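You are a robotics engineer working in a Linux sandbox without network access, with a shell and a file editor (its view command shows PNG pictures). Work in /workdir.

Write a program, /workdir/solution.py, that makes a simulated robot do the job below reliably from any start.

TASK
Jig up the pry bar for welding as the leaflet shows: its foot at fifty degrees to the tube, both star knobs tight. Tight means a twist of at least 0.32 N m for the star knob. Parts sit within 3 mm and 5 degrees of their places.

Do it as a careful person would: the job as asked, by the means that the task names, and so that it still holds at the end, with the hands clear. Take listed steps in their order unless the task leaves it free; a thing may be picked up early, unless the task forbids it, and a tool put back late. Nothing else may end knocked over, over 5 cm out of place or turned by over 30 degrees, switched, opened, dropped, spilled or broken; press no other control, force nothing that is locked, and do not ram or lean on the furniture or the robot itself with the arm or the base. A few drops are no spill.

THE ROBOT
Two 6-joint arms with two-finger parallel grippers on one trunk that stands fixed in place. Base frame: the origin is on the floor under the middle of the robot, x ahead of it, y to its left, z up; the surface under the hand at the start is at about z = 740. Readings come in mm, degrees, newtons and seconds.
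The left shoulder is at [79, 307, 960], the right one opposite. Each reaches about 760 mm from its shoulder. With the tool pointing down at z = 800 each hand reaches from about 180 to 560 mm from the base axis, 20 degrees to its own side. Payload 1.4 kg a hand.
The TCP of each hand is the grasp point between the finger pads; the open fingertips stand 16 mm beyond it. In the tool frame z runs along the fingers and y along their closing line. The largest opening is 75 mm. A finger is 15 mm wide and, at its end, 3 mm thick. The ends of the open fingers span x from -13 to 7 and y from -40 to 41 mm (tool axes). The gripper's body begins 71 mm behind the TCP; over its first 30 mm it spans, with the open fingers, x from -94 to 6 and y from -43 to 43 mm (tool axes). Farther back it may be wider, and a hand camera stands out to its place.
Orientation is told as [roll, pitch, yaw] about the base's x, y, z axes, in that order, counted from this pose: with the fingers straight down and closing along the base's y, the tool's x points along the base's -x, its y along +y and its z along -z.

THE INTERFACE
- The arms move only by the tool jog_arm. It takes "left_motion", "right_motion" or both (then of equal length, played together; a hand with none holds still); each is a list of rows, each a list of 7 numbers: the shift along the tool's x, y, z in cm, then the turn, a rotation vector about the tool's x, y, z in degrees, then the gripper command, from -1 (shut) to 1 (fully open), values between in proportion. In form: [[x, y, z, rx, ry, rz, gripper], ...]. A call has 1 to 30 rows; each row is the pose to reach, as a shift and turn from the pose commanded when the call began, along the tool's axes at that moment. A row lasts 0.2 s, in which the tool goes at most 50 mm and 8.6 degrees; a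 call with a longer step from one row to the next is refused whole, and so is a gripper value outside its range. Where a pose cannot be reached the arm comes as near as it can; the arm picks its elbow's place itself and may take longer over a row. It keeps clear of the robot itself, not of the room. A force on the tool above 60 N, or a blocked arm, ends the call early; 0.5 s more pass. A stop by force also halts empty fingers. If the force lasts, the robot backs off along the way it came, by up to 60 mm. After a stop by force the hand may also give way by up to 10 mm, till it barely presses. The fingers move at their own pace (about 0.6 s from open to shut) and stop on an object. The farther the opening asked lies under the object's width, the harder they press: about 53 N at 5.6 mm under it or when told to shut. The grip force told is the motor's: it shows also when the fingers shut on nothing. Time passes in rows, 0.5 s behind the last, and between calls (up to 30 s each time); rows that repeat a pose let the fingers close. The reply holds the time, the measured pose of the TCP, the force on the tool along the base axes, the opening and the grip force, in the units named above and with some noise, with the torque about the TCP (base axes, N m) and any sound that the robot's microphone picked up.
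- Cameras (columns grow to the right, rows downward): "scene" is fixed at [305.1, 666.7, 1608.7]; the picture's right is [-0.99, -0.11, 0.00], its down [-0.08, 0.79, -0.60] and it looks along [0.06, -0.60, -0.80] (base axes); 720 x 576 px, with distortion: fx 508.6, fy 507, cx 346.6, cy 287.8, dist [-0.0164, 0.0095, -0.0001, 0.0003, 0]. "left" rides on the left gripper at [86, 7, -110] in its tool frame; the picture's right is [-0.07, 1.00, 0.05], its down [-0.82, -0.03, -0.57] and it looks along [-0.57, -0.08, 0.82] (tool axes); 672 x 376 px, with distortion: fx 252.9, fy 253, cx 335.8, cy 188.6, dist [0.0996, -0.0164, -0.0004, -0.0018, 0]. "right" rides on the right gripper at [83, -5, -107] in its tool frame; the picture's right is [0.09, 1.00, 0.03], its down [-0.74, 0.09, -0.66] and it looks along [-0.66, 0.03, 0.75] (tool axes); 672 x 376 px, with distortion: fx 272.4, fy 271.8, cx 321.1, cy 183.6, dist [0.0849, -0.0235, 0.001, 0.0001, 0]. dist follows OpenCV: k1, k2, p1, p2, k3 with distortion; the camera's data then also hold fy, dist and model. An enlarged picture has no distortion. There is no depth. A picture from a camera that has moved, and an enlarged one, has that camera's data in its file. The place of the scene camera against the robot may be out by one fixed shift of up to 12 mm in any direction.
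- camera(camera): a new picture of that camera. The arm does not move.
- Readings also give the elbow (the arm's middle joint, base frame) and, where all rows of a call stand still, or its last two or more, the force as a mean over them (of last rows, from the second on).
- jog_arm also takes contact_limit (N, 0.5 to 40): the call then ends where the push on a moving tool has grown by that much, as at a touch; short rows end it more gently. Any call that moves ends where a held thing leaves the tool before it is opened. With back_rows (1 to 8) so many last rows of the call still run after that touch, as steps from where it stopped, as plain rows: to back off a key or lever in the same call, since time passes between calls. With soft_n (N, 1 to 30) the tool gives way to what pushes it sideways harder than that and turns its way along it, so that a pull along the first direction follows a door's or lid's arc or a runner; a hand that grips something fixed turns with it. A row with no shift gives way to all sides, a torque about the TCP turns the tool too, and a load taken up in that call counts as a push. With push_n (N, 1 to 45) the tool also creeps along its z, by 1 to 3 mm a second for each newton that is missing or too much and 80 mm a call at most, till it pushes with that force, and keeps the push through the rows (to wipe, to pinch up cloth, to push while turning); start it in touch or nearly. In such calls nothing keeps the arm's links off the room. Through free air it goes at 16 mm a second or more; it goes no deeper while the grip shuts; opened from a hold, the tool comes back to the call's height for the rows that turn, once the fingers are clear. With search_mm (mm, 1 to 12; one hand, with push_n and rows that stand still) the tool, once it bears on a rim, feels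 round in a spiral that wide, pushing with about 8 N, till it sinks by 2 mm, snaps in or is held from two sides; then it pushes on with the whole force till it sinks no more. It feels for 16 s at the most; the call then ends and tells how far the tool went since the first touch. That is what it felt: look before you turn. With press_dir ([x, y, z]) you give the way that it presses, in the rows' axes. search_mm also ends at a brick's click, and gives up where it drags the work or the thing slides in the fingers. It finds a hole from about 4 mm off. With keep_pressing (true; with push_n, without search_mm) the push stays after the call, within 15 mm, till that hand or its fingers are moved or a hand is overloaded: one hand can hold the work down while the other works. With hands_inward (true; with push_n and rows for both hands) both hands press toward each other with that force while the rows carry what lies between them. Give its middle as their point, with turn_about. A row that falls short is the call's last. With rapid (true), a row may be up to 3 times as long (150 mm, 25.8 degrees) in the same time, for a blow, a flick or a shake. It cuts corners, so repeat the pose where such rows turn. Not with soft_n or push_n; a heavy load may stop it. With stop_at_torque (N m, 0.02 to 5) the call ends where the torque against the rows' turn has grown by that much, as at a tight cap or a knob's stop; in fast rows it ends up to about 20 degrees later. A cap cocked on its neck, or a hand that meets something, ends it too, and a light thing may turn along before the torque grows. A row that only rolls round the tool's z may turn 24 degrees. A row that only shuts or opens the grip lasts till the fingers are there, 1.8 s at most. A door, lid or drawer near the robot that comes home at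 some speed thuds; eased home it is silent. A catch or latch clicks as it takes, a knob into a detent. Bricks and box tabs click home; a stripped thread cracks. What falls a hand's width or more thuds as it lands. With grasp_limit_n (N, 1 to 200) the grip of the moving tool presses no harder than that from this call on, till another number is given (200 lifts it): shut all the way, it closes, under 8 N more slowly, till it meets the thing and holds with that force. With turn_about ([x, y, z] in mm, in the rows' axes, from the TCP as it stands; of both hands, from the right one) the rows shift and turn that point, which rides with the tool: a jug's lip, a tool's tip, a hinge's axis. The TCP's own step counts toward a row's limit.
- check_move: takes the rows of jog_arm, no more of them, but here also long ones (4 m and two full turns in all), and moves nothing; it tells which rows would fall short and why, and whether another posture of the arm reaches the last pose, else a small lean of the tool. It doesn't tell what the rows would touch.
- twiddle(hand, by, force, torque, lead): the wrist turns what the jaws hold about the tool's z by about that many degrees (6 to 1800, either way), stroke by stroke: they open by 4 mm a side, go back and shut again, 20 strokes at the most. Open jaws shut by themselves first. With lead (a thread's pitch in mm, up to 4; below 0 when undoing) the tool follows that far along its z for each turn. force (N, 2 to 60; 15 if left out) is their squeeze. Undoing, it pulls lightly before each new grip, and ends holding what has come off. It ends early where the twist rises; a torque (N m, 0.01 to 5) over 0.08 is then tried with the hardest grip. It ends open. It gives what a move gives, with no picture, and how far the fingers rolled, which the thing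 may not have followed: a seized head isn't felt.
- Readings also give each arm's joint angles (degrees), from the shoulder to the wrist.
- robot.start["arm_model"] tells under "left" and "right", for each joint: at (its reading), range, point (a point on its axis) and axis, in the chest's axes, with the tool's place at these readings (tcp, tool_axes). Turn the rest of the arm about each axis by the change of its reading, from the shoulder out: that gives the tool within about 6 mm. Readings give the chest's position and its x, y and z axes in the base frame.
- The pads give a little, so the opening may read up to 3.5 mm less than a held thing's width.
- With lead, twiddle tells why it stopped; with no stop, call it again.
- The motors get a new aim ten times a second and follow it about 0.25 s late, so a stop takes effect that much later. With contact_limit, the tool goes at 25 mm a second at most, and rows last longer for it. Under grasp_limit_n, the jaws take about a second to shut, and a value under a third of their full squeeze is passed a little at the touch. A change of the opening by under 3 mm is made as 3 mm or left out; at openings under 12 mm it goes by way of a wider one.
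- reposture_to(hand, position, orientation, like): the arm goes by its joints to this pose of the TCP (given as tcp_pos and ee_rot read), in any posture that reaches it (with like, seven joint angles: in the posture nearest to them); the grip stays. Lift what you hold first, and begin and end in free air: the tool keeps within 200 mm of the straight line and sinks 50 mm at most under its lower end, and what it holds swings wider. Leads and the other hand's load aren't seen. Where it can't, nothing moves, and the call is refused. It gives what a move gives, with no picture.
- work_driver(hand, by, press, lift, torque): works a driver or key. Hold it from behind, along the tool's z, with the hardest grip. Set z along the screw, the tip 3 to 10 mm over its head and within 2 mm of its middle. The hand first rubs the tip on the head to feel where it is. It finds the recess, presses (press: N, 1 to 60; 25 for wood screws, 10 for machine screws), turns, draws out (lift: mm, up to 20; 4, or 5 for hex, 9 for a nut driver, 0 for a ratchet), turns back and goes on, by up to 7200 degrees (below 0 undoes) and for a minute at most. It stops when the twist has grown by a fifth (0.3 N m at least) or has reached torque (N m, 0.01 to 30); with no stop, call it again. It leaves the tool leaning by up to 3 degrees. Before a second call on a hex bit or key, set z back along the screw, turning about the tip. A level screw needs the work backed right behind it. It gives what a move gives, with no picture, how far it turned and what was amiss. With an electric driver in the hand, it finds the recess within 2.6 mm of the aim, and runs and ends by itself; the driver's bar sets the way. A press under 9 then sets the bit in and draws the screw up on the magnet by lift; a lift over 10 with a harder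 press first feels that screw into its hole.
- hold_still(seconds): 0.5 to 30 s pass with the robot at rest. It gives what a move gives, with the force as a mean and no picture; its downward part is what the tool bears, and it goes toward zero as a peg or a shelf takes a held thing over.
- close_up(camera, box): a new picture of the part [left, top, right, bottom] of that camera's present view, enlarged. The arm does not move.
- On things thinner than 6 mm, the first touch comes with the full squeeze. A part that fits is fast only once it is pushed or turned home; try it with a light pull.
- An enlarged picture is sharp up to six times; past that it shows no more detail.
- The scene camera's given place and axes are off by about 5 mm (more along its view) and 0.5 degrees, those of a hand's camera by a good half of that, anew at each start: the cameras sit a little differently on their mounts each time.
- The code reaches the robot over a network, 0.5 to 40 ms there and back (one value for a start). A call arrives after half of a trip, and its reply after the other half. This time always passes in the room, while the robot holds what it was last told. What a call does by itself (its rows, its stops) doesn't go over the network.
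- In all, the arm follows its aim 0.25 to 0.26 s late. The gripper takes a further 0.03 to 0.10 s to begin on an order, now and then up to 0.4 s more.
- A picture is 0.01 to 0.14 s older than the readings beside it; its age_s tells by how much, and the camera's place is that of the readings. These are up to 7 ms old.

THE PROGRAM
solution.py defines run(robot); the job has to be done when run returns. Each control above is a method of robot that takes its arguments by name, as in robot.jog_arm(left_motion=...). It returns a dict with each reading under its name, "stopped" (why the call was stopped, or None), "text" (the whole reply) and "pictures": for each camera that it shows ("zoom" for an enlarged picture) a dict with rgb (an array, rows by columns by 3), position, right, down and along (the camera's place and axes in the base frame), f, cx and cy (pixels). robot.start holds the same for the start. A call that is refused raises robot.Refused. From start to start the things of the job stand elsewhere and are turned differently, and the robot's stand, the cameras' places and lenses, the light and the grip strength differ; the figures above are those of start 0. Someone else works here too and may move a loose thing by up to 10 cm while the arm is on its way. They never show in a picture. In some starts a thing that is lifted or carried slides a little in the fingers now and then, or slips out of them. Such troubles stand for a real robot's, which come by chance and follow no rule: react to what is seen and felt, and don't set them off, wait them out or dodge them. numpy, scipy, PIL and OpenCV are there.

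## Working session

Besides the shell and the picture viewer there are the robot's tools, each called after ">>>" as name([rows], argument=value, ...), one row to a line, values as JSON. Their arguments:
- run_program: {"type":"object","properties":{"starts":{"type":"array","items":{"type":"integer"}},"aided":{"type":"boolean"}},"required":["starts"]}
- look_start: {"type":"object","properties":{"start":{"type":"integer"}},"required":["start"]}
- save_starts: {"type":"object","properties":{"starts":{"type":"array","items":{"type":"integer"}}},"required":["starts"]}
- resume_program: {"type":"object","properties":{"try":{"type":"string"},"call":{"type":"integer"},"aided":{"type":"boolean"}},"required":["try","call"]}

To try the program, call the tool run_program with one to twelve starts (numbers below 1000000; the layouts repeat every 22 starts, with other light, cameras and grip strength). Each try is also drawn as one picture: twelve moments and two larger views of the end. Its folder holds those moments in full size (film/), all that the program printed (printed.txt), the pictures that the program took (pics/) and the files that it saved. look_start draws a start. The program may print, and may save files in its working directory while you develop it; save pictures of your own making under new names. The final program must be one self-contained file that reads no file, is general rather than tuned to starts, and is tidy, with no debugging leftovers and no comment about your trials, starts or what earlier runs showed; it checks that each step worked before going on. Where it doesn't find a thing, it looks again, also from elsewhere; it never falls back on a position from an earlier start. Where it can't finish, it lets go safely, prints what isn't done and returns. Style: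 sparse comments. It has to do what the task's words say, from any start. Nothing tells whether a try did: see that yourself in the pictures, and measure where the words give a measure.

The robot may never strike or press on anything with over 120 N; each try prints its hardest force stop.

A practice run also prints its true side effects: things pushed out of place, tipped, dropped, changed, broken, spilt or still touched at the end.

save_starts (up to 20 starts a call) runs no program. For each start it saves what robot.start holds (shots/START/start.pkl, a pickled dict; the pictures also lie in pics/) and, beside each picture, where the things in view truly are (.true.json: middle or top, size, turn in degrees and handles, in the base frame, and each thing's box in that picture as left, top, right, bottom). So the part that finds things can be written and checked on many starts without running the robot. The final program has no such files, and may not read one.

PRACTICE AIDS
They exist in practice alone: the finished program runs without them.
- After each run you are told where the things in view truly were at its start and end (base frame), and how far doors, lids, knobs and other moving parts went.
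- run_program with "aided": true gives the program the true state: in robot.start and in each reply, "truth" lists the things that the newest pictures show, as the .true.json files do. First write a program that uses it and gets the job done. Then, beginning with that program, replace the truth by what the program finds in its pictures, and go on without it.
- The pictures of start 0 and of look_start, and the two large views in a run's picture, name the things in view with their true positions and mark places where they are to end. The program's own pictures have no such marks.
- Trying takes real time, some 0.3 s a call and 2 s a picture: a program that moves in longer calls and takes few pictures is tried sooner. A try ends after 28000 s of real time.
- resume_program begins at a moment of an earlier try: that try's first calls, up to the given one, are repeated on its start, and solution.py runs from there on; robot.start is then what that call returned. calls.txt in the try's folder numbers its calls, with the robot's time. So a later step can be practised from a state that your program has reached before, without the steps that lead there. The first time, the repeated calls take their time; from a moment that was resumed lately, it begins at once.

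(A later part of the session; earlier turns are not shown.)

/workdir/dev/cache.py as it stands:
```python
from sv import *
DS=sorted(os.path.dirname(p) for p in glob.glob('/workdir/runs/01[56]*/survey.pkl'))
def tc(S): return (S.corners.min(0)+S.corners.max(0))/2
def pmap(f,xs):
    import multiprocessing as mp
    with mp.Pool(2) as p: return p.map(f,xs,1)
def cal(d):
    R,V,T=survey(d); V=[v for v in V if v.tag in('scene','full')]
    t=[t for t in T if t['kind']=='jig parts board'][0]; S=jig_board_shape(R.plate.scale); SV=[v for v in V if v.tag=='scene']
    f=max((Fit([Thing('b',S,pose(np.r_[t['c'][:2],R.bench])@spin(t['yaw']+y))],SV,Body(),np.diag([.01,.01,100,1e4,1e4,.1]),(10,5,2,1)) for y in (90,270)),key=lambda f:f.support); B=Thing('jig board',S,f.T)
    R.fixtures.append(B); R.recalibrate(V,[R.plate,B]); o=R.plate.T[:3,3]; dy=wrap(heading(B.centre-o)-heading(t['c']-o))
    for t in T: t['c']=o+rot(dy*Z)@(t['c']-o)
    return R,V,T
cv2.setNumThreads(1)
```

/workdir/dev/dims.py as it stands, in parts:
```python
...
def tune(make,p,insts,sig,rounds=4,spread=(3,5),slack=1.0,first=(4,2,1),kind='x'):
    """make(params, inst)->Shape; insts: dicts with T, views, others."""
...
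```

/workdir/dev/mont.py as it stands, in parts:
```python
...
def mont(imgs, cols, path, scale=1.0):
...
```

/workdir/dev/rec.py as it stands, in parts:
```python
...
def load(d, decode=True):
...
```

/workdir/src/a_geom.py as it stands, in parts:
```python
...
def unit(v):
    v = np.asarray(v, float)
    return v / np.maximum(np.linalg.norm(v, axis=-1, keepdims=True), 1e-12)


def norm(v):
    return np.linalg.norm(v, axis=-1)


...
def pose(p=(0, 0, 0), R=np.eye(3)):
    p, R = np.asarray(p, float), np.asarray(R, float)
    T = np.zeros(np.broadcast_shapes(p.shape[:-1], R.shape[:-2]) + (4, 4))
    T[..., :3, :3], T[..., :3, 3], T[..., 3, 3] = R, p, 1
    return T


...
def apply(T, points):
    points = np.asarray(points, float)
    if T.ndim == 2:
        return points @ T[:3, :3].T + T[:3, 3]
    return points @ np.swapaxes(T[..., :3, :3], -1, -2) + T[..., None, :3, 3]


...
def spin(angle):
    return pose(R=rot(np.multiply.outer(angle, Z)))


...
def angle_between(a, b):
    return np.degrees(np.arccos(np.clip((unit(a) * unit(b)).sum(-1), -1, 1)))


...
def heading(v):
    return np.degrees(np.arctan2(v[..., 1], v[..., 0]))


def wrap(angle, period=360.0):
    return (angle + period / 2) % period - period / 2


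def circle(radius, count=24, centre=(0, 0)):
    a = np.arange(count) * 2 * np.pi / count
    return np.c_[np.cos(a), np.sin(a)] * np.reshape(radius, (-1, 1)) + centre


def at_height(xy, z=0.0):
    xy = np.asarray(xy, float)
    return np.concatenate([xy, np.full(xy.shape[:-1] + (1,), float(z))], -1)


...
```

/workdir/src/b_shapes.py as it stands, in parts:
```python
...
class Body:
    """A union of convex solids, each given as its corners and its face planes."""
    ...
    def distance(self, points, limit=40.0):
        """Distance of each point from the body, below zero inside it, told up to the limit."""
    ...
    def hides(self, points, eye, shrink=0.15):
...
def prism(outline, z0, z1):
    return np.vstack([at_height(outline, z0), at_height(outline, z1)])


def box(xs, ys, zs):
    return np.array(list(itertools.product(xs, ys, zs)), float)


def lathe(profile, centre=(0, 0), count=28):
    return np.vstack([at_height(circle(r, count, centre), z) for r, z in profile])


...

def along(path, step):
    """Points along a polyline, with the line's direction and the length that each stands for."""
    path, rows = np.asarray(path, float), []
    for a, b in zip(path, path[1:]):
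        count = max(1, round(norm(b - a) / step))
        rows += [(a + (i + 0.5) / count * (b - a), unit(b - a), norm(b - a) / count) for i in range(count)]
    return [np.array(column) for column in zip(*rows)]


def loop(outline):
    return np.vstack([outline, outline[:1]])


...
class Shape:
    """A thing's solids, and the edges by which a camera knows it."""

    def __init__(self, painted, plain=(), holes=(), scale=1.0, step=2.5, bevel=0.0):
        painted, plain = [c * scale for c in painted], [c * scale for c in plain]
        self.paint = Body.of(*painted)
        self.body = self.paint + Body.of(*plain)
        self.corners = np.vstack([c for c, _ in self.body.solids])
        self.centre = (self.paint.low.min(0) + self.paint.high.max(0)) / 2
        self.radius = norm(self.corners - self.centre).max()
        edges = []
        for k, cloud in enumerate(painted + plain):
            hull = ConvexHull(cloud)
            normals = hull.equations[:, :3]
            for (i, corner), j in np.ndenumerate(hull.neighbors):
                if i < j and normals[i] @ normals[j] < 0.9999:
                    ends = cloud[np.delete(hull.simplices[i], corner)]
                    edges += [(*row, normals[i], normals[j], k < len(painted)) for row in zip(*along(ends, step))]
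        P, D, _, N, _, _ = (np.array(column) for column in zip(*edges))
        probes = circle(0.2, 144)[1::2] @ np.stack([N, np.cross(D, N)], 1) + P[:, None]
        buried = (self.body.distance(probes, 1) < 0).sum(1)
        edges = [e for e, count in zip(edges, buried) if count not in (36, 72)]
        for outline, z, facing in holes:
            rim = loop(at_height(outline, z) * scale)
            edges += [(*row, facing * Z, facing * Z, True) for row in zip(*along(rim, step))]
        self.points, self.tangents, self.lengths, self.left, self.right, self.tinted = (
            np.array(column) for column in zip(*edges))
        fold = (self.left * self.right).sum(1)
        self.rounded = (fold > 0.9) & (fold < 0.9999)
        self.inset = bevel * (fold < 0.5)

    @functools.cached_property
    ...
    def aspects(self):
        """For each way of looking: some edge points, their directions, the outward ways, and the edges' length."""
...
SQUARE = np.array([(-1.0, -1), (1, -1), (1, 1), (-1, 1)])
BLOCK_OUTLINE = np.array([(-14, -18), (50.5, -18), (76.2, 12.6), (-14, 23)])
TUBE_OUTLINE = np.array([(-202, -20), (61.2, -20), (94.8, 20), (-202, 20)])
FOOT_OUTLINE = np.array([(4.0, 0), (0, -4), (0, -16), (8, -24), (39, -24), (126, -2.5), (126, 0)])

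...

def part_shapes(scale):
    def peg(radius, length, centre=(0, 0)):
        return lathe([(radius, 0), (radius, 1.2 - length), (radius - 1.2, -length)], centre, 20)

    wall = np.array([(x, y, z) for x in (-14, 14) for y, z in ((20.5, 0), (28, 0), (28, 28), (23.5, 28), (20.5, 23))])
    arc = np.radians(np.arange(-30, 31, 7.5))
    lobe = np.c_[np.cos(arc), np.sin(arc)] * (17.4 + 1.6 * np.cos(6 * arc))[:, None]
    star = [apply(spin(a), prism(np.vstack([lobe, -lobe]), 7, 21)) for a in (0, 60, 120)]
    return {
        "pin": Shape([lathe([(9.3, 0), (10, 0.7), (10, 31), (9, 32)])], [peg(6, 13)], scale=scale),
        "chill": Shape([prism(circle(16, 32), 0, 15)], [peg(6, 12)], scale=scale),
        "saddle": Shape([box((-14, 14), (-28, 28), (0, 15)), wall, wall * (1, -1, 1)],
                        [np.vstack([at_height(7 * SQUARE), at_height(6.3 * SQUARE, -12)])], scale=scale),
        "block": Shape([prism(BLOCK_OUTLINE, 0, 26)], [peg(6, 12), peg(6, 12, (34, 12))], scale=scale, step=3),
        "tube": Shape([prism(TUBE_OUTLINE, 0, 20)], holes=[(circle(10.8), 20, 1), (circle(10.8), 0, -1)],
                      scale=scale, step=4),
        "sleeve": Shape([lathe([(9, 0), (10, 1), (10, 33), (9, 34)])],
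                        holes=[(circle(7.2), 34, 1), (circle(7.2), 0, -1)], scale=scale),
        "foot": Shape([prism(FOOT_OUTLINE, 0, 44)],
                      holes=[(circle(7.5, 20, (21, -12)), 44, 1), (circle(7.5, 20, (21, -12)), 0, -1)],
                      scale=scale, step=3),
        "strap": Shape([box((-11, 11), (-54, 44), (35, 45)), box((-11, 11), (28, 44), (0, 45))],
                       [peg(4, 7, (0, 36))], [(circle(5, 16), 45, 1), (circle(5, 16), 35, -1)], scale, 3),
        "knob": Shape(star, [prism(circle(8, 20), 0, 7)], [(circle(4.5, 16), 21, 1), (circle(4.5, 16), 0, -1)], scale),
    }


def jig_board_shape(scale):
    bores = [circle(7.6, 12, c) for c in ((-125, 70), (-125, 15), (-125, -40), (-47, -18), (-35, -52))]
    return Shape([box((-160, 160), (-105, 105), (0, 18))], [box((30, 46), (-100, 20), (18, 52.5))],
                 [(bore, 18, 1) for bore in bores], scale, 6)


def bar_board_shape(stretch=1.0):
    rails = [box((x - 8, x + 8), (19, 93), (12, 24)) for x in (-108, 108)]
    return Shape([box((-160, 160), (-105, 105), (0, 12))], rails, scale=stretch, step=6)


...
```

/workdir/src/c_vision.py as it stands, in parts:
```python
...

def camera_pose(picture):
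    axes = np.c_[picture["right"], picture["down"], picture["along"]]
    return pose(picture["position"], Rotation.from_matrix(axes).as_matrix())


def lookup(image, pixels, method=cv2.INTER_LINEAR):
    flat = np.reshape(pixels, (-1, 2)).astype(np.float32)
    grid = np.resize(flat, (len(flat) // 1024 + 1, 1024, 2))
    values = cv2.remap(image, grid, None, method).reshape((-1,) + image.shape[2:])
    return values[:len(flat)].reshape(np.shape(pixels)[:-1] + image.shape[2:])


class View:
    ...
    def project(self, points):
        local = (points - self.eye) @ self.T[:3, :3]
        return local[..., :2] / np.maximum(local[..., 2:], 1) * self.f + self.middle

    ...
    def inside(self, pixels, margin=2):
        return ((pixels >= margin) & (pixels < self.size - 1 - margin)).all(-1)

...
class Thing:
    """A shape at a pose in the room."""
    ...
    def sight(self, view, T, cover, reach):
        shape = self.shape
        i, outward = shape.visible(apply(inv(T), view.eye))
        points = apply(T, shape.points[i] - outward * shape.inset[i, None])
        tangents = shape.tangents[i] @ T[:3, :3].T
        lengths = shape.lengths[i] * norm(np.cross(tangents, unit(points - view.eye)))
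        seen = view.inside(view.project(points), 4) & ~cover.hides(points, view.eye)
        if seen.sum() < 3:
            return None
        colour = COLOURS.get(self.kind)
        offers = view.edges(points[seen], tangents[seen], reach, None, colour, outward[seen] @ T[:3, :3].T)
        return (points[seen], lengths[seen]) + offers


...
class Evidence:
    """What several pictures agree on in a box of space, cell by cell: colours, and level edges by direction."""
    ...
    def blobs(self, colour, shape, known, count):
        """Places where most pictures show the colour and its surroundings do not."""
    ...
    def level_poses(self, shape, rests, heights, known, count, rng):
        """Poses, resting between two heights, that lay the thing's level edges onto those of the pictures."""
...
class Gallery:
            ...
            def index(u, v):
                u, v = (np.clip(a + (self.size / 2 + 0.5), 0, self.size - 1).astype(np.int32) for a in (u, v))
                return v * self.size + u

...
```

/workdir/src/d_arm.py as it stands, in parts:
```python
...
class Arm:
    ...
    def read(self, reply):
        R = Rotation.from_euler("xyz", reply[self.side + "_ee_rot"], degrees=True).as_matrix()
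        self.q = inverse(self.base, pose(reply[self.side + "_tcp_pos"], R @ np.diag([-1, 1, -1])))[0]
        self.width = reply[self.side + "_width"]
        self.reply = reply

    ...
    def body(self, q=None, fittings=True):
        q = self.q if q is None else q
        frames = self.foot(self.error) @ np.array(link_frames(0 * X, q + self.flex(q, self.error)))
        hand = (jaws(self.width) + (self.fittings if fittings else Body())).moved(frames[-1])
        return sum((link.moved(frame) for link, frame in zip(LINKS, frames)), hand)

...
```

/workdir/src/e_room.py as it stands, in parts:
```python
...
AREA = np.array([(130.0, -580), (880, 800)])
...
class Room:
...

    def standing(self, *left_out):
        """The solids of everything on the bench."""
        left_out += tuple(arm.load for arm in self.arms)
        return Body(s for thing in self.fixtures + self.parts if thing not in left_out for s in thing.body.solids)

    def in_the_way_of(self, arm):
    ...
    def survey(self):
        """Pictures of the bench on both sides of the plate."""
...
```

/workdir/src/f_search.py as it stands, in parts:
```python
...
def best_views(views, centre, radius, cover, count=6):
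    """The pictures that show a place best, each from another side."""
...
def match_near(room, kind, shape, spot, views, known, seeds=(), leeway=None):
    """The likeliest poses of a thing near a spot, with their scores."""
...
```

View /tmp/a.png

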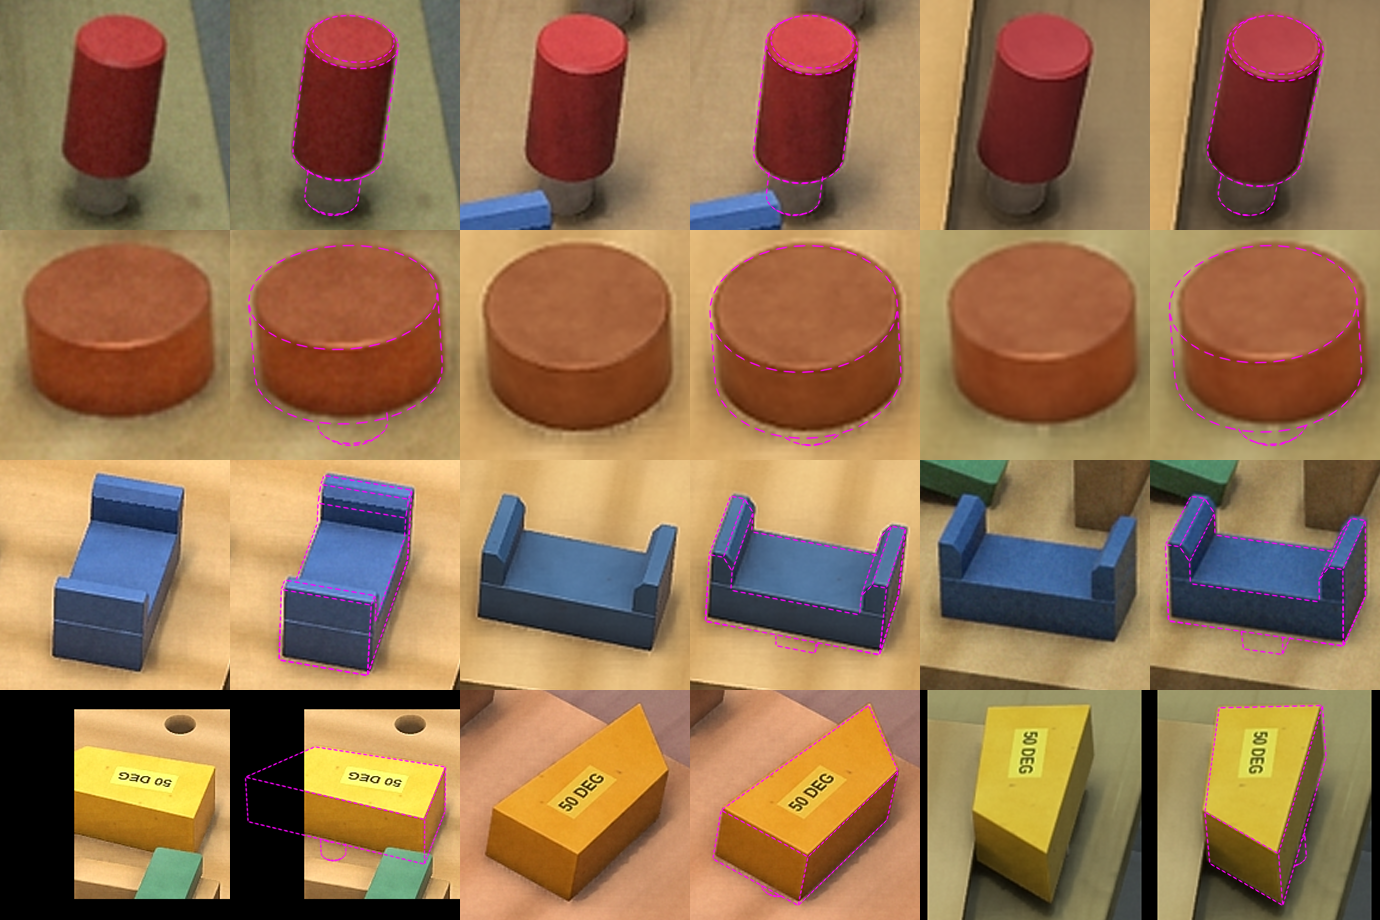

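View /tmp/b.png

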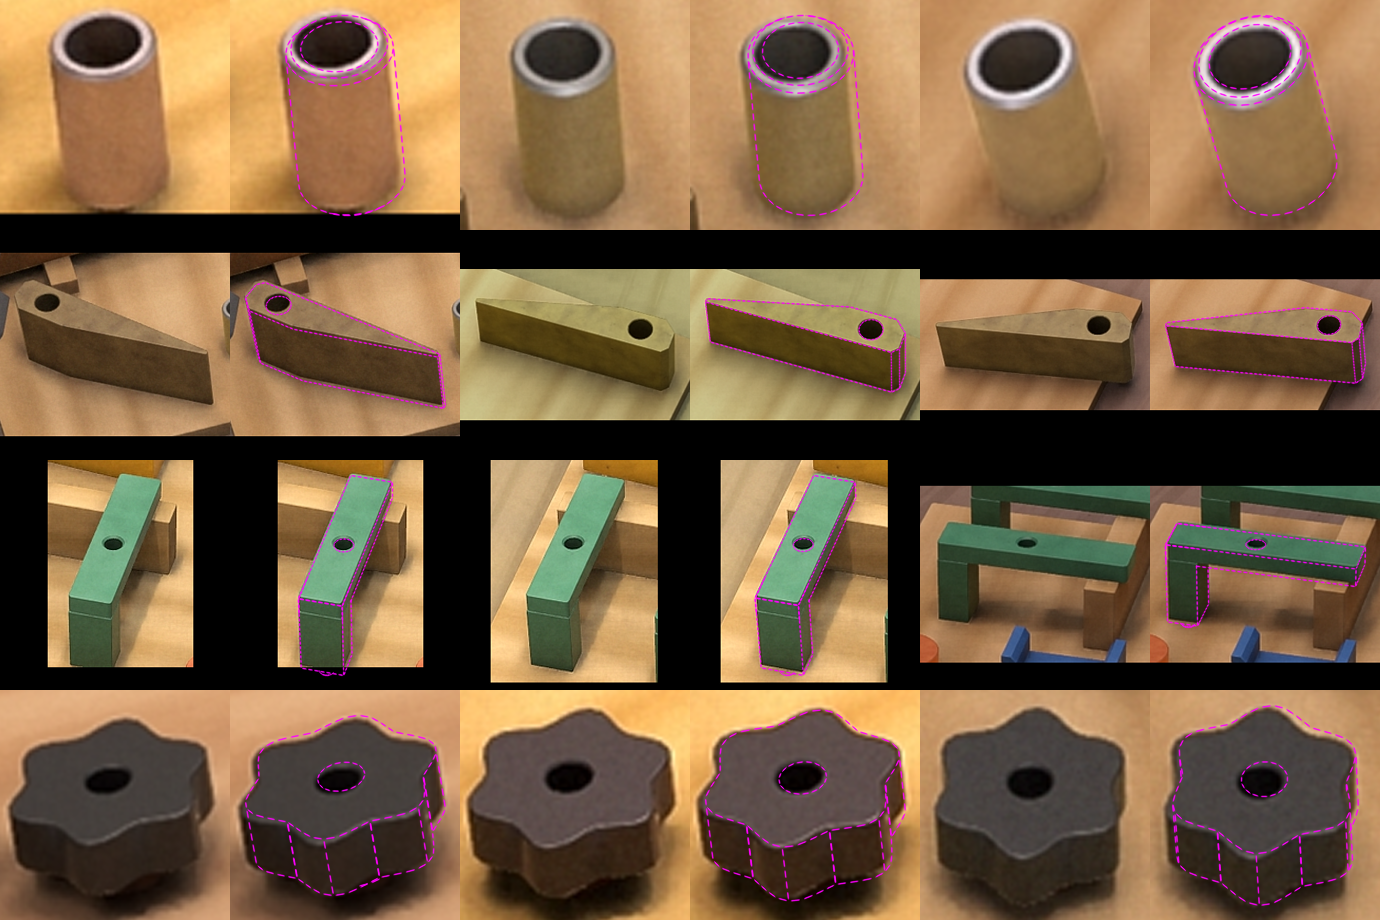

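```bash
cd /workdir && python - <<'E'
s=open('src/b_shapes.py').read()
s=s.replace('''        for outline, z, facing in holes:
            rim = loop(at_height(outline, z) * scale)
            edges += [(*row, facing * Z, facing * Z, True) for row in zip(*along(rim, step))]
''','''        for rim, facing in holes:
            edges += [(*row, facing, facing, True) for row in zip(*along(loop(rim * scale), step))]
''')
s=s.replace("scale=1.0, step=2.5, bevel=0.0):","scale=1.0, step=2.5, bevel=0.0, smooth=0.9):").replace("(fold > 0.9) & (fold < 0.9999)","(fold > smooth) & (fold < 0.9999)")
s=s.replace("[(bore, 18, 1) for bore in bores]","[(at_height(bore, 18), Z) for bore in bores]")
s=s.replace('''def along(path''','''def bore(radius, z0, z1, centre=(0, 0)):
    return [(at_height(circle(radius, 20, centre), z), facing) for z, facing in ((z0, -Z), (z1, Z))]


def rounded_box(xs, ys, radius):
    """The outline of a rectangle with round corners."""
    arcs = loop(circle(radius, 16))[4 * np.arange(4)[:, None] + np.arange(5)]
    inner = np.array([xs, ys], float) + (radius, -radius)
    return (arcs + np.c_[inner[0, [1, 0, 0, 1]], inner[1, [1, 1, 0, 0]]][:, None]).reshape(-1, 2)


def along(path''')
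s=s.replace("bores = [circle(7.6","rims = [circle(7.6").replace("[(at_height(bore, 18), Z) for bore in bores]","[(at_height(rim, 18), Z) for rim in rims]")
open('src/b_shapes.py','w').write(s)
E
cd dev && cat > t3.py <<'E'
from cache import *
from dims import tune
I=pickle.load(open('/tmp/inst.pkl','rb'))
def peg(radius, length, centre=(0, 0)): return lathe([(radius, 0), (radius, 1.2 - length), (radius - 1.2, -length)], centre, 20)
class P:
    def __init__(s,d): s.__dict__=d
def pin(p,s): return Shape([lathe([(p.r-.7,0),(p.r,.7),(p.r,p.h-p.c),(p.r-p.c,p.h)])],[peg(p.pr,p.pl)],scale=s)
def chill(p,s): return Shape([prism(circle(p.r,32),0,p.h)],[peg(6,12)],scale=s,bevel=p.b)
def saddle(p,s):
    wall=np.array([(x,y,z) for x in (-p.w,p.w) for y,z in ((p.i,0),(p.l,0),(p.l,p.h),(p.i2,p.h),(p.i,p.h2))])
    return Shape([box((-p.w,p.w),(-p.l,p.l),(0,p.f)),wall,wall*(1,-1,1)],[np.vstack([at_height(p.p*SQUARE),at_height(p.p2*SQUARE,-p.pl)])],scale=s,bevel=p.b)
def block(p,s): return Shape([prism([(p.x0,p.y0),(p.x1,p.y0),(p.x2,p.y2),(p.x3,p.y3)],0,p.h)],[peg(p.pr,12),peg(p.pr,12,(34,12))],scale=s,step=3,bevel=p.b)
def tube(p,s):
    def ends(o): return [np.c_[np.full(len(o),p.x0),o],np.c_[p.x1+o[:,0]*p.k,o]]
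    a,b=ends(SQUARE*(p.iw,p.ih)+(0,p.h/2))
    return Shape([np.vstack(ends(rounded_box((-p.w,p.w),(0,p.h),p.c)))],holes=bore(p.r,0,p.h)+[(a,-X),(b,unit((1,-p.k,0)))],scale=s,step=4)
def sleeve(p,s): return Shape([lathe([(p.r-p.c,0),(p.r,p.d),(p.r,p.h-p.d),(p.r-p.c,p.h)])],holes=bore(p.i,0,p.h),scale=s)
def foot(p,s): return Shape([prism([(p.a,0),(0,p.a2),(0,p.c),(p.d,p.w),(p.e,p.w),(p.l,p.t),(p.l,0)],0,p.h)],holes=bore(p.r,0,p.h,(p.hx,p.hy)),scale=s,step=3,bevel=p.b)
def strap(p,s): return Shape([prism(rounded_box((-p.w,p.w),(p.y0,p.y1),p.c),p.z,p.h),box((-p.w2,p.w2),(p.y2,p.y3),(0,p.z))],[peg(p.pr,p.pl,(0,p.py))],bore(p.r,p.z,p.h),s,3,bevel=p.b)
def knob(p,s):
    arc=np.radians([-30,-15,-10,-5,0,5,10,15,30]); lobe=np.c_[np.cos(arc),np.sin(arc)]*np.array([p.v,p.r15,p.r10,(p.r*3+p.r10)/4,p.r,(p.r*3+p.r10)/4,p.r10,p.r15,p.v])[:,None]
    return Shape([apply(spin(a),prism(np.vstack([lobe,-lobe]),p.z,21)) for a in (0,60,120)],[prism(circle(p.hub,20),0,p.z)],bore(p.i,0,21),s,bevel=p.b,smooth=.3)
J=dict(pin=dict(r=10,h=32,c=1,pr=6,pl=13),chill=dict(r=16,h=15,b=.2),saddle=dict(w=14,l=28,i=20.5,i2=23.5,h=28,h2=23,f=15,p=7,p2=6.5,pl=12,b=.2),
 block=dict(x0=-14,y0=-18,x1=50.5,x2=76.2,y2=12.6,x3=-14,y3=23,h=26,pr=6,b=.1),tube=dict(x0=-202,x1=78,k=.839,iw=18,ih=8,w=20,h=20,c=2.5,r=10.8),sleeve=dict(r=10,c=1,d=1,h=34,i=7.2),
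 foot=dict(a=4,a2=-4,c=-16,d=8,w=-24,e=39,l=126,t=-2.5,h=44,r=7.5,hx=21,hy=-12,b=.1),strap=dict(w=11,y0=-54,y1=44,c=2.5,z=35,h=45,w2=10.8,y2=28,y3=43.8,pr=4,pl=7,py=36,r=5,b=.2),knob=dict(r=19,r10=18,r15=17,v=15,z=7,hub=8,i=4.3,b=.3))
def go(k):
    ins=[i for i in I if i['kind']==k][:24]
    tune(lambda p,i:globals()[k](P(p),i['scale']),J[k],ins,dict(k=.01,b=.4,c=.7),3,kind=k,first=(3,2,1))
pmap(go,sys.argv[1:] or list(J))
E
time python t3.py
```

```text
pin 24 rms 0.280 sup 0.52 r=9.80(0.01) h=31.39(0.05) c=0.27(0.02) pr=5.71(0.10) pl=13.09(0.17)
block 21 rms 0.157 sup 0.51 x0=-13.53(0.16) y0=-17.57(0.16) x1=50.06(0.16) x2=76.45(0.16) y2=13.43(0.16) x3=-13.28(0.16) y3=23.18(0.16) h=25.68(0.06) pr=6.17(0.13) b=0.08(0.03)
sleeve 19 rms 0.296 sup 0.70 r=9.59(0.01) c=0.21(0.02) d=0.29(0.05) h=34.13(0.10) i=7.18(0.02)
foot 21 rms 0.214 sup 0.75 a=3.82(0.08) a2=-3.93(0.09) c=-15.62(0.08) d=7.69(0.06) w=-23.54(0.03) e=37.90(0.12) l=125.33(0.06) t=-2.63(0.04) h=43.33(0.06) r=7.56(0.02) hx=20.87(0.04) hy=-11.76(0.03) b=-0.06(0.02)
knob 24 rms 0.229 sup 0.55 r=19.63(0.03) r10=18.52(0.04) r15=17.55(0.04) v=15.51(0.03) z=8.77(0.11) hub=7.48(0.45) i=4.35(0.02) b=-0.13(0.03)
chill 21 rms 0.211 sup 0.58 r=15.69(0.03) h=14.08(0.09) b=-0.21(0.04)
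saddle 24 rms 0.179 sup 0.54 w=13.94(0.02) l=27.94(0.02) i=20.59(0.02) i2=22.97(0.02) h=27.65(0.06) h2=23.90(0.06) f=14.56(0.05) p=7.22(0.71) p2=6.71(0.36) pl=11.57(0.50) b=0.08(0.02)
tube 16 rms 0.245 sup 0.75 x0=-201.50(0.08) x1=77.52(0.04) k=0.84(0.01) iw=18.55(0.07) ih=9.27(0.05) w=19.60(0.02) h=18.72(0.07) c=0.09(0.07) r=10.47(0.02)
strap 24 rms 0.204 sup 0.57 w=10.86(0.02) y0=-53.73(0.04) y1=44.06(0.05) c=1.96(0.09) z=35.15(0.08) h=44.51(0.09) w2=10.69(0.04) y2=28.39(0.05) y3=43.95(0.06) pr=4.03(0.32) pl=6.52(0.34) py=36.72(0.36) r=4.86(0.02) b=-0.04(0.02)
real	0m49.313s
user	1m28.941s
sys	0m4.688s
```

```bash
cd /workdir && python - <<'E'
s=open('src/b_shapes.py').read()
a=s.index('def part_shapes'); b=s.index('def jig_board_shape')
s=s[:a]+'''def part_shapes(scale):
    def peg(radius, length, centre=(0, 0)):
        return lathe([(radius, 0), (radius, 1.2 - length), (radius - 1.2, -length)], centre, 20)

    def tube_ends(section):
        return np.c_[np.full(len(section), -202), section], np.c_[78 + 0.839 * section[:, 0], section]

    wall = np.array([(x, y, z) for x in (-14, 14) for y, z in ((20.5, 0), (28, 0), (28, 28), (23, 28), (20.5, 24.2))])
    arc = np.radians([-30, -15, -10, -5, 0, 5, 10, 15, 30])
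    lobe = np.c_[np.cos(arc), np.sin(arc)] * (17.6 + 2 * np.cos(6 * arc))[:, None]
    star = [apply(spin(a), prism(np.vstack([lobe, -lobe]), 8.5, 21)) for a in (0, 60, 120)]
    mouths = list(zip(tube_ends(SQUARE * (18.2, 8.4) + (0, 10)), (-X, unit((1, -0.839, 0)))))
    return {
        "pin": Shape([lathe([(9.3, 0), (10, 0.7), (10, 31.2), (9.4, 31.8)])], [peg(6, 13)], scale=scale),
        "chill": Shape([prism(circle(16, 32), 0, 14.7)], [peg(6, 12)], scale=scale),
        "saddle": Shape([box((-14, 14), (-28, 28), (0, 15)), wall, wall * (1, -1, 1)],
                        [np.vstack([at_height(7 * SQUARE), at_height(6.5 * SQUARE, -12)])], scale=scale),
        "block": Shape([prism(BLOCK_OUTLINE, 0, 26)], [peg(6, 12), peg(6, 12, (34, 12))], scale=scale, step=3),
        "tube": Shape([np.vstack(tube_ends(SQUARE * (19.8, 9.6) + (0, 10)))], (), bore(10.5, 0.4, 19.6) + mouths,
                      scale, 4),
        "sleeve": Shape([prism(circle(9.8, 28), 0, 34)], (), bore(7.2, 0, 34), scale),
        "foot": Shape([prism(FOOT_OUTLINE, 0, 43.8)], (), bore(7.5, 0, 43.8, (21, -12)), scale, 3),
        "strap": Shape([prism(rounded_box((-11, 11), (-54, 44), 2), 35, 44.8), box((-11, 11), (28, 44), (0, 35))],
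                       [peg(4, 7, (0, 36))], bore(4.9, 35, 44.8), scale, 3),
        "knob": Shape(star, [prism(circle(8, 20), 0, 8.5)], bore(4.35, 0, 21), scale, smooth=0.3),
    }


'''+s[b:]
s=s.replace('''BLOCK_OUTLINE = np.array([(-14, -18), (50.5, -18), (76.2, 12.6), (-14, 23)])
TUBE_OUTLINE = np.array([(-202, -20), (61.2, -20), (94.8, 20), (-202, 20)])
FOOT_OUTLINE = np.array([(4.0, 0), (0, -4), (0, -16), (8, -24), (39, -24), (126, -2.5), (126, 0)])''','''BLOCK_OUTLINE = np.array([(-13.8, -17.8), (50.1, -17.8), (76.5, 13.5), (-13.6, 23.2)])
FOOT_OUTLINE = np.array([(4.0, 0), (0, -4), (0, -16), (8, -24), (38, -24), (125.8, -2.9), (125.8, 0)])''')
s=s.replace("step=2.5, bevel=0.0, smooth=0.9","step=2.5, smooth=0.9").replace("        self.inset = bevel * (fold < 0.5)\n","")
s=s.replace("(-47, -18), (-35, -52))]\n","(-47, -18), (-35, -52))]\n    rims += [8 * SQUARE + (x, 65) for x in (-45, 45)]\n")
open('src/b_shapes.py','w').write(s)
s=open('src/c_vision.py').read()
s=s.replace("shape.points[i] - outward * shape.inset[i, None]","shape.points[i] - outward * EDGE_BLEED * (self.kind != \"finger\")")
s=s.replace("def camera_pose(picture)","EDGE_BLEED = 0.15\n\n\ndef camera_pose(picture)")
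open('src/c_vision.py','w').write(s)
E
cd dev && python t1.py | tail -9; cat > t4.py <<'E'
from cache import *
def go(d):
    R,V,T=cal(d); SV=[v for v in V if v.tag=='scene']; xs=np.arange(900,100,-2.5); ys=np.arange(850,-600,-2.5)
    P=at_height(np.stack(np.meshgrid(xs,ys,indexing='ij'),-1),R.bench+10); im=np.zeros(P.shape,np.uint8)
    for v in SV:
        p=v.project(P); m=v.inside(p); im[m]=lookup(cv2.GaussianBlur(v.rgb,(0,0),1),p)[m]
    cv2.putText(im,d[-2:],(5,25),0,.8,(255,255,255),2); return im
r=pmap(go,DS[:12]); mont(r,3,'/tmp/a.png')
E
python t4.py
```

```text
pin 62 [-0.37 -0.61 -0.4 ] [19.96 19.96 45.04]
chill 21 [ 0.3  -0.42 -0.78] [32.11 32.11 26.99]
saddle 42 [ 0.12 -0.64 -0.76] [28.02 56.04 40.02]
block 21 [-0.38 -0.64 -1.24] [90.27 41.05 38.  ]
tube 21 [ 0.8   0.46 -1.82] [296.76  40.02  19.96]
sleeve 20 [ 0.5   0.14 -1.17] [19.94 19.94 34.08]
foot 21 [ 0.13  0.01 -0.15] [126.06  23.89  44.05]
strap 42 [ 0.22 -0.46 -0.99] [21.92 97.99 52.01]
knob 42 [0.24 0.35 0.39] [38.   38.   20.89]
```

View /tmp/a.png

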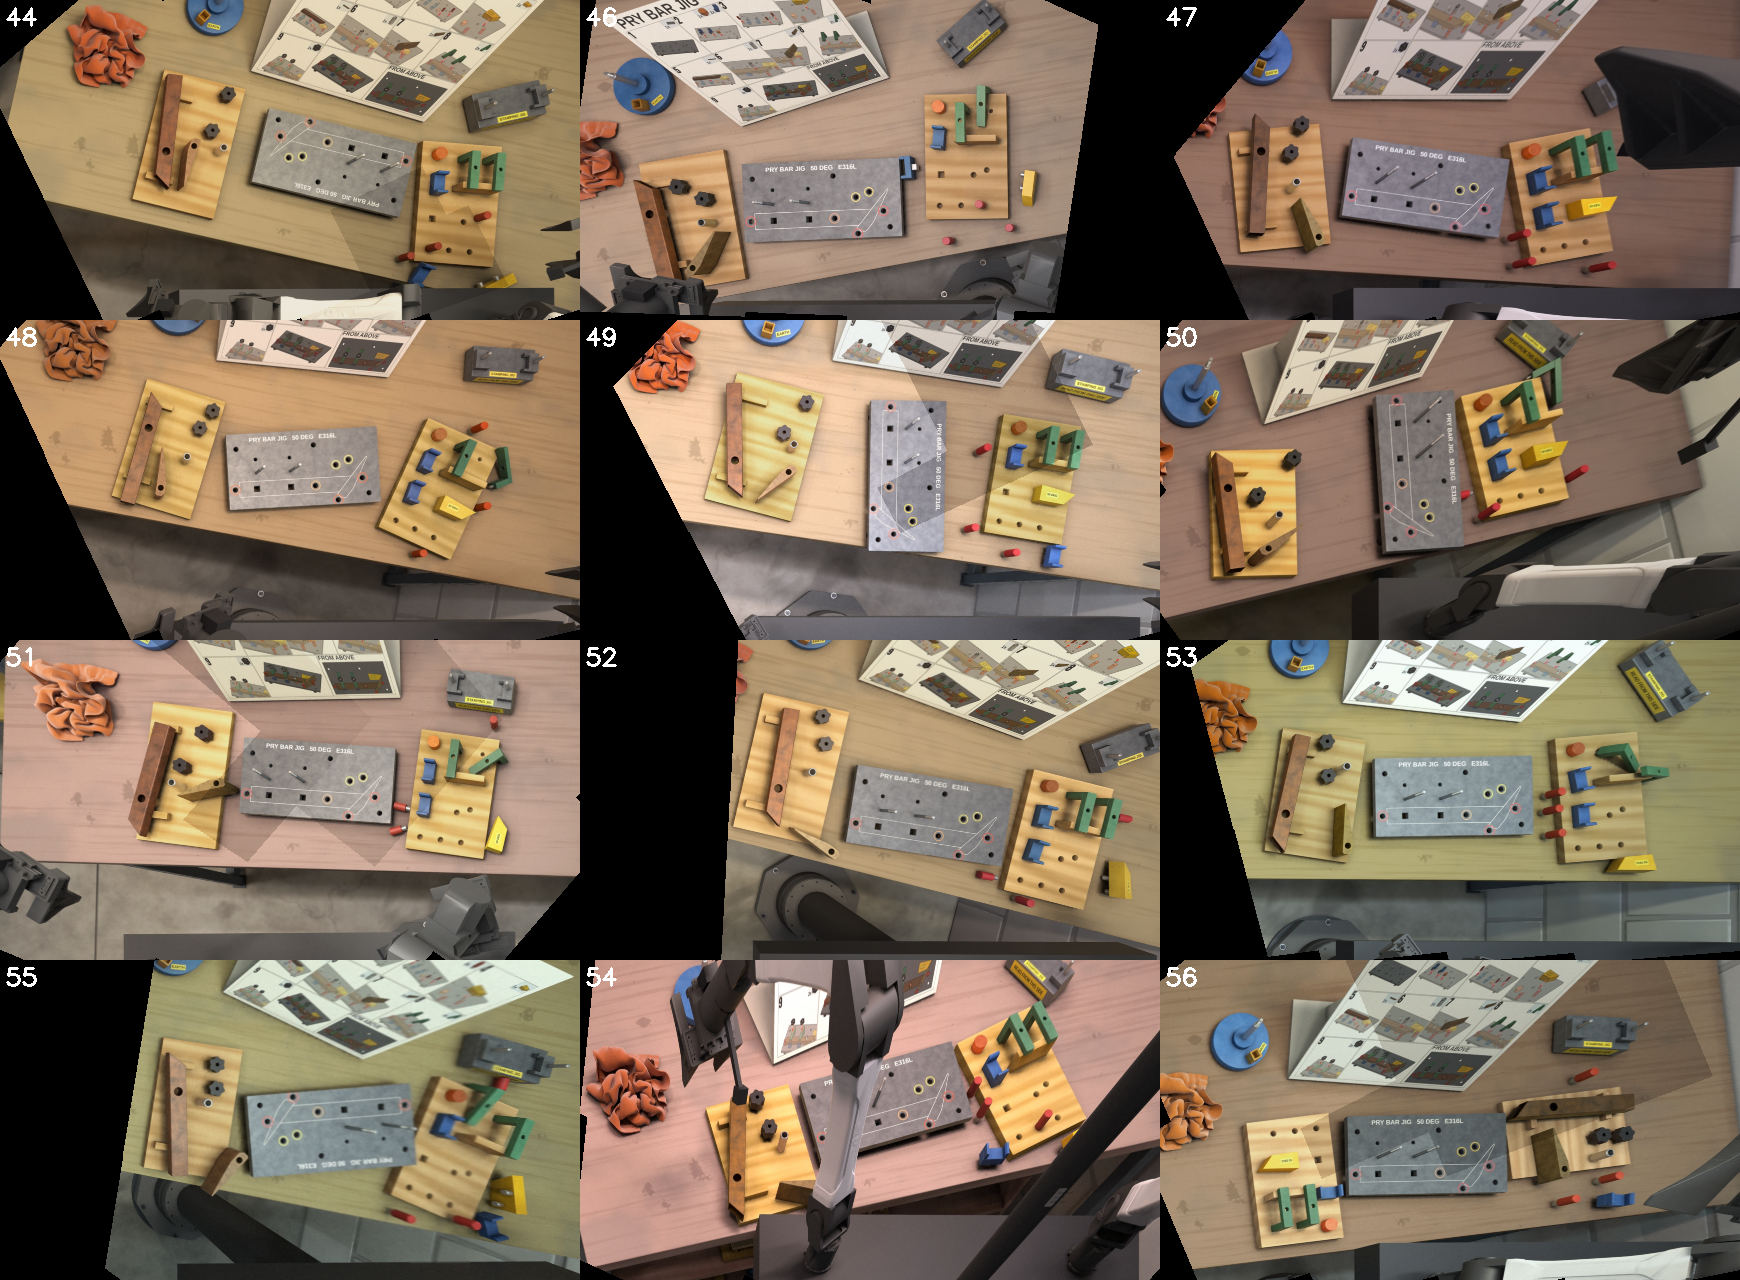

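```bash
cd /workdir && cat >> src/f_search.py <<'E'


class Search:
    """Looks for things in some pictures of a part of the bench."""

    def __init__(self, room, views, area=AREA):
        self.room, self.views, self.area = room, views, area
        self.refresh()

    def refresh(self):
        room = self.room
        self.evidence = Evidence(self.views, at_height(self.area[0], room.bench - 4),
                                 at_height(self.area[1], room.bench + 84), room.leaflet.body, room.things())

    def judge(self, kind, shape, spot, seeds=(), leeway=None):
        """The thing as it would best lie near this spot, with its merit."""
        known = self.room.standing()
        poses, scores = match_near(self.room, kind, shape, spot, self.views, known, seeds, leeway)
        thing = Thing(kind, shape, poses[0])
        thing.merit = thing.score = scores[0]; thing.feat=(0,0,0,0)
        if scores[0] > 0.1:
            views = best_views(self.views, thing.centre, shape.radius, known)
            thing.T = Fit([thing], views, known, slack=1.0).T
            fit = Fit([Thing(None, shape, thing.T)], views, known, (0.1, 0.1), (2, 1), 1.0)
            inner, outer = (apply(thing.T, points[:200]) for points in shape.filling)
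            paint = 0
            if kind in COLOURS:
                shares = []
                for view in views:
                    pixels = view.project(inner)
                    seen = view.inside(pixels) & ~(known + view.robot_body).hides(inner, view.eye)
                    shares += list(COLOURS[kind](np.float32(lookup(view.rgb, pixels[seen])))) if seen.any() else []
                paint = np.mean(shares + [0])
            thing.feat = (fit.support, fit.expected.sum() / shape.aspects[3].mean(), paint, known.distance(inner).min())
        return thing

    def candidates(self, kind, shape):
        room, known = self.room, self.room.standing()
        if kind in COLOURS:
            return [self.judge(kind, shape, spot) for spot in self.evidence.blobs(COLOURS[kind], shape, known, 10)]
        rests = [T for T, tilt in shape.rests if tilt > 12 or kind == "sleeve"]
        seeds = self.evidence.level_poses(shape, rests, (room.bench - 4, room.bench + 32), known, 12, room.rng)
        return [self.judge(kind, shape, apply(T, shape.centre), [T]) for T in seeds]

    def board(self, shapes):
        """The board, of one of these shapes, that lies flat on the bench."""
        room, found = self.room, []
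        known, flat = room.standing(), np.diag([0.01, 0.01, 100, 1e4, 1e4, 0.1])
        views = [view for view in self.views if view.arm is None]
        for shape in shapes:
            for T in self.evidence.level_poses(shape, [np.eye(4)], room.bench + np.r_[-5, 5], known, 3, room.rng):
                for turn in (0, 180):
                    board = Thing("board", shape, pose(at_height(T[:2, 3], room.bench)) @ spin(heading(T[:3, 0]) + turn))
                    board.T = Fit([board], views, known, flat, (10, 5, 2)).T
                    seen = best_views(self.views, board.centre, 120, known)
                    board.merit = Fit([board], seen, known, (0.1, 0.1), (5, 2), 3.0).support
                    found.append(board)
        return max(found, key=lambda thing: thing.merit, default=None)
E
python - <<'E'
s=open('/workdir/src/e_room.py').read()
s=s.replace('''    def standing(self, *left_out):
        """The solids of everything on the bench."""
        left_out += tuple(arm.load for arm in self.arms)
        return Body(s for thing in self.fixtures + self.parts if thing not in left_out for s in thing.body.solids)
''','''    def things(self, *left_out):
        """Everything that is known to stand on the bench."""
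        left_out += tuple(arm.load for arm in self.arms)
        return [thing for thing in self.fixtures + self.parts if thing not in left_out]

    def standing(self, *left_out):
        return Body(solid for thing in self.things(*left_out) for solid in thing.body.solids)
''')
open('/workdir/src/e_room.py','w').write(s)
E
cd dev && cat > t5.py <<'E'
from cache import *
N=dict(block=1,strap=2,saddle=2,pin=3,tube=1,knob=2,chill=1,sleeve=1,foot=1)
def go(d):
    R,V,T=cal(d); JB=R.fixtures.pop(); sh=part_shapes(R.plate.scale); t0=time.time(); S=Search(R,V); out=[]; F=[]
    b=S.board([JB.shape]); out.append('JB %.0f %.0f %.2f'%(*gap(b.T,JB.T),b.merit)); R.fixtures.append(JB); S.refresh()
    b=S.board([bar_board_shape(s) for s in (.95,1,1.05)]); t=[t for t in T if t['kind']=='bar parts board'][0]; out.append('BB %.0f %.0f %.2f %.2f/%.2f'%(norm((b.centre-t['c'])[:2]),wrap(heading(b.T[:3,0])-t['yaw']),b.merit,b.shape.corners[:,0].max()/160,max(t['size'])/320))
    if norm((b.centre-t['c'])[:2])<15: R.fixtures.append(b)
    out.append('%.0fs'%(time.time()-t0))
    for k,n in N.items():
        if k in('tube','sleeve'): S.refresh()
        C=S.candidates(k,sh[k]); ts=[t for t in T if t['kind']==k]; hit=set()
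        for c in sorted(C,key=lambda c:-c.score):
            e=[norm(apply(c.T,tc(c.shape))-t['c']) for t in ts]; j=np.argmin(e); ok=e[j]<8 and abs(wrap(angle_between(c.T[:3,2],Z)-ts[j]['tilt'],180 if k=='sleeve' else 360))<12
            F.append((d[-2:],k,ok,e[j],c.score,*c.feat))
            if ok and j not in hit: hit.add(j); R.parts.append(c)
        if len(hit)<n: out.append('MISS '+k)
    return d[-2:]+' '+' '.join(out)+' %.0fs'%(time.time()-t0),F
r=pmap(go,DS); print('\n'.join(a for a,_ in r)); F=sum((b for _,b in r),[]); pickle.dump(F,open('/tmp/feat.pkl','wb'))
E
python -c "
from cache import *
R,V,T=survey(DS[0]); print({t['kind'] for t in T})"; time python t5.py
```

```text
{'chill', 'sleeve', 'jig parts board', 'tube', 'strap', 'pin', 'stamping jig base', 'knob', 'block', 'saddle', 'foot', 'jig plate', 'leaflet', 'bar parts board'}
44 JB 0 0 0.66 BB 318 -180 0.78 0.95/1.04 7s MISS foot 25s
46 JB 0 0 0.51 BB 275 0 0.59 0.95/1.02 7s MISS foot 23s
47 JB 0 0 0.61 BB 310 166 0.61 0.95/0.94 8s MISS foot 24s
48 JB 0 0 0.54 BB 3 91 0.46 0.95/0.95 8s MISS strap MISS foot 24s
49 JB 0 0 0.58 BB 369 104 0.47 0.95/1.02 8s MISS foot 26s
50 JB 0 0 0.68 BB 4 90 0.48 1.00/0.98 8s MISS pin MISS foot 25s
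51 JB 0 0 0.74 BB 333 -174 0.40 1.00/1.08 7s MISS strap MISS tube MISS foot 23s
52 JB 0 0 0.66 BB 289 -1 0.51 1.00/1.07 7s MISS strap MISS foot 24s
53 JB 385 87 0.12 BB 379 9 0.88 0.95/0.97 6s MISS foot 24s
55 JB 365 118 0.68 BB 289 14 0.67 1.00/1.02 7s MISS tube MISS foot 26s
54 JB 0 0 0.58 BB 914 -148 0.62 0.95/0.94 7s 24s
56 JB 0 0 0.69 BB 395 -96 0.54 1.00/0.93 7s MISS tube MISS chill MISS foot 23s
57 JB 0 0 0.65 BB 297 6 0.69 0.95/1.01 7s MISS sleeve MISS foot 24s
58 JB 0 0 0.69 BB 387 -8 0.57 0.95/0.97 7s MISS chill MISS foot 23s
59 JB 0 0 0.64 BB 21 90 0.37 0.95/1.08 7s MISS chill MISS foot 24s
60 JB 0 0 0.64 BB 18 90 0.36 1.05/0.95 7s MISS foot 22s
61 JB 0 0 0.67 BB 293 178 0.58 0.95/1.06 8s MISS block MISS chill MISS foot 24s
62 JB 0 0 0.62 BB 3 90 0.44 1.00/1.02 7s MISS pin MISS chill MISS foot 23s
64 JB 0 0 0.63 BB 6 -90 0.51 1.05/1.08 7s 24s
65 JB 0 0 0.60 BB 6 -90 0.43 1.00/0.97 7s 22s
67 JB 0 0 0.67 BB 204 90 0.77 0.95/0.94 7s MISS knob MISS chill 24s
real	4m41.612s
user	8m50.620s
sys	0m2.436s
```

```bash
cd /workdir/dev && cat > t6.py <<'E'
from cache import *
def ch(rgb): l=np.log(np.float32(rgb)+10); return np.c_[l[:,0]-l[:,1],l[:,1]-l[:,2],l.max(1)]
def go(d):
    R,V,T=survey(d); ref={}; out=[]; rng=np.random.default_rng(0)
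    P=apply(R.plate.T,rng.uniform((-180,-90,0),(180,90,0),(300,3)))
    for v in V:
        p=v.project(P); m=v.inside(p)&~v.robot_body.hides(P,v.eye,-5)
        if m.sum()>30 and v.tag in('cal','plate'): ref.setdefault(v.arm,[]).append(np.median(ch(lookup(v.rgb,p[m])),0))
    sd={a:np.std(r,0) for a,r in ref.items()}; ref={a:np.median(r,0) for a,r in ref.items()}
    for t in T:
        c=t['c']+(0,0,7 if t['kind'] in('chill','knob') else 20 if t['kind']=='strap' and t['tilt']<5 else 0)
        if t['kind']=='strap' and t['tilt']>5: continue
        P=c+rng.normal(0,2,(20,3))*((25,25,1) if 'board' in t['kind'] else 1)
        for v in best_views([v for v in V if v.tag in('scene','full')],c,15,R.standing()):
            p=v.project(P); m=v.inside(p)
            if m.sum()>10: x=np.median(ch(lookup(v.rgb,p[m])),0); out.append((t['kind'],x,x-ref[v.arm]))
    return out,list(sd.values())
r=pmap(go,DS); print(np.mean(sum((b for a,b in r),[]),0)); F=sum((a for a,b in r),[])
for k in sorted({f[0] for f in F}):
    print('%-18s'%k,*[np.percentile([f[j][c] for f in F if f[0]==k],[10,50,90]) for j in (1,2) for c in (0,1,2)])
E
python t6.py
```

```text
[0.   0.   0.06]
bar parts board    [0.16 0.22 0.3 ] [0.26 0.37 0.48] [4.96 5.23 5.46] [0.14 0.19 0.23] [0.25 0.37 0.47] [-0.04  0.2   0.41]
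blanket            [0.5  0.52 0.54] [0.16 0.17 0.19] [4.45 4.7  4.96] [0.48 0.5  0.52] [0.15 0.17 0.18] [-0.5  -0.24  0.01]
block              [0.04 0.18 0.29] [0.53 0.82 1.2 ] [5.13 5.38 5.55] [0.01 0.13 0.24] [0.56 0.8  1.16] [0.13 0.35 0.54]
chill              [0.32 0.51 0.63] [0.23 0.42 0.65] [5.14 5.38 5.57] [0.29 0.45 0.58] [0.26 0.42 0.6 ] [0.11 0.35 0.5 ]
foot               [0.16 0.25 0.36] [0.22 0.34 0.54] [4.39 4.99 5.3 ] [0.14 0.21 0.32] [0.23 0.32 0.52] [-0.64 -0.06  0.24]
jig parts board    [0.15 0.22 0.29] [0.25 0.37 0.51] [4.89 5.13 5.39] [0.12 0.17 0.22] [0.25 0.36 0.49] [-0.16  0.09  0.35]
jig plate          [-0.03  0.04  0.1 ] [-0.05  0.01  0.05] [4.76 4.96 5.17] [-0.02 -0.    0.01] [-0.01 -0.    0.01] [-0.24 -0.04  0.03]
knob               [0.04 0.14 0.36] [0.   0.06 0.33] [3.56 4.29 4.66] [0.04 0.09 0.29] [0.01 0.06 0.32] [-1.56 -0.72 -0.4 ]
leaflet            [-0.    0.06  0.08] [0.   0.04 0.13] [5.19 5.37 5.54] [-0.01  0.01  0.02] [0.03 0.05 0.07] [0.05 0.28 0.46]
pin                [0.62 0.87 1.11] [-0.13  0.15  0.62] [4.44 4.84 5.38] [0.59 0.84 1.05] [-0.16  0.15  0.58] [-0.56 -0.21  0.34]
saddle             [-0.34 -0.22 -0.11] [-0.39 -0.3  -0.22] [4.74 5.08 5.35] [-0.37 -0.26 -0.18] [-0.39 -0.3  -0.23] [-0.26  0.07  0.29]
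sleeve             [0.08 0.2  0.28] [0.06 0.23 0.46] [4.37 4.95 5.23] [0.05 0.18 0.24] [0.07 0.23 0.44] [-0.64 -0.05  0.13]
stamping jig base  [-0.05  0.01  0.07] [-0.07  0.01  0.06] [4.62 4.68 4.85] [-0.01 -0.01 -0.  ] [-0.03 -0.02 -0.  ] [-0.41 -0.3  -0.2 ]
strap              [-0.36 -0.25  0.03] [0.18 0.28 0.37] [4.37 4.91 5.12] [-0.39 -0.3  -0.05] [0.21 0.27 0.35] [-0.63 -0.11  0.07]
tube               [0.24 0.34 0.4 ] [0.19 0.31 0.47] [4.77 5.06 5.31] [0.24 0.29 0.36] [0.21 0.29 0.45] [-0.23  0.02  0.24]
```

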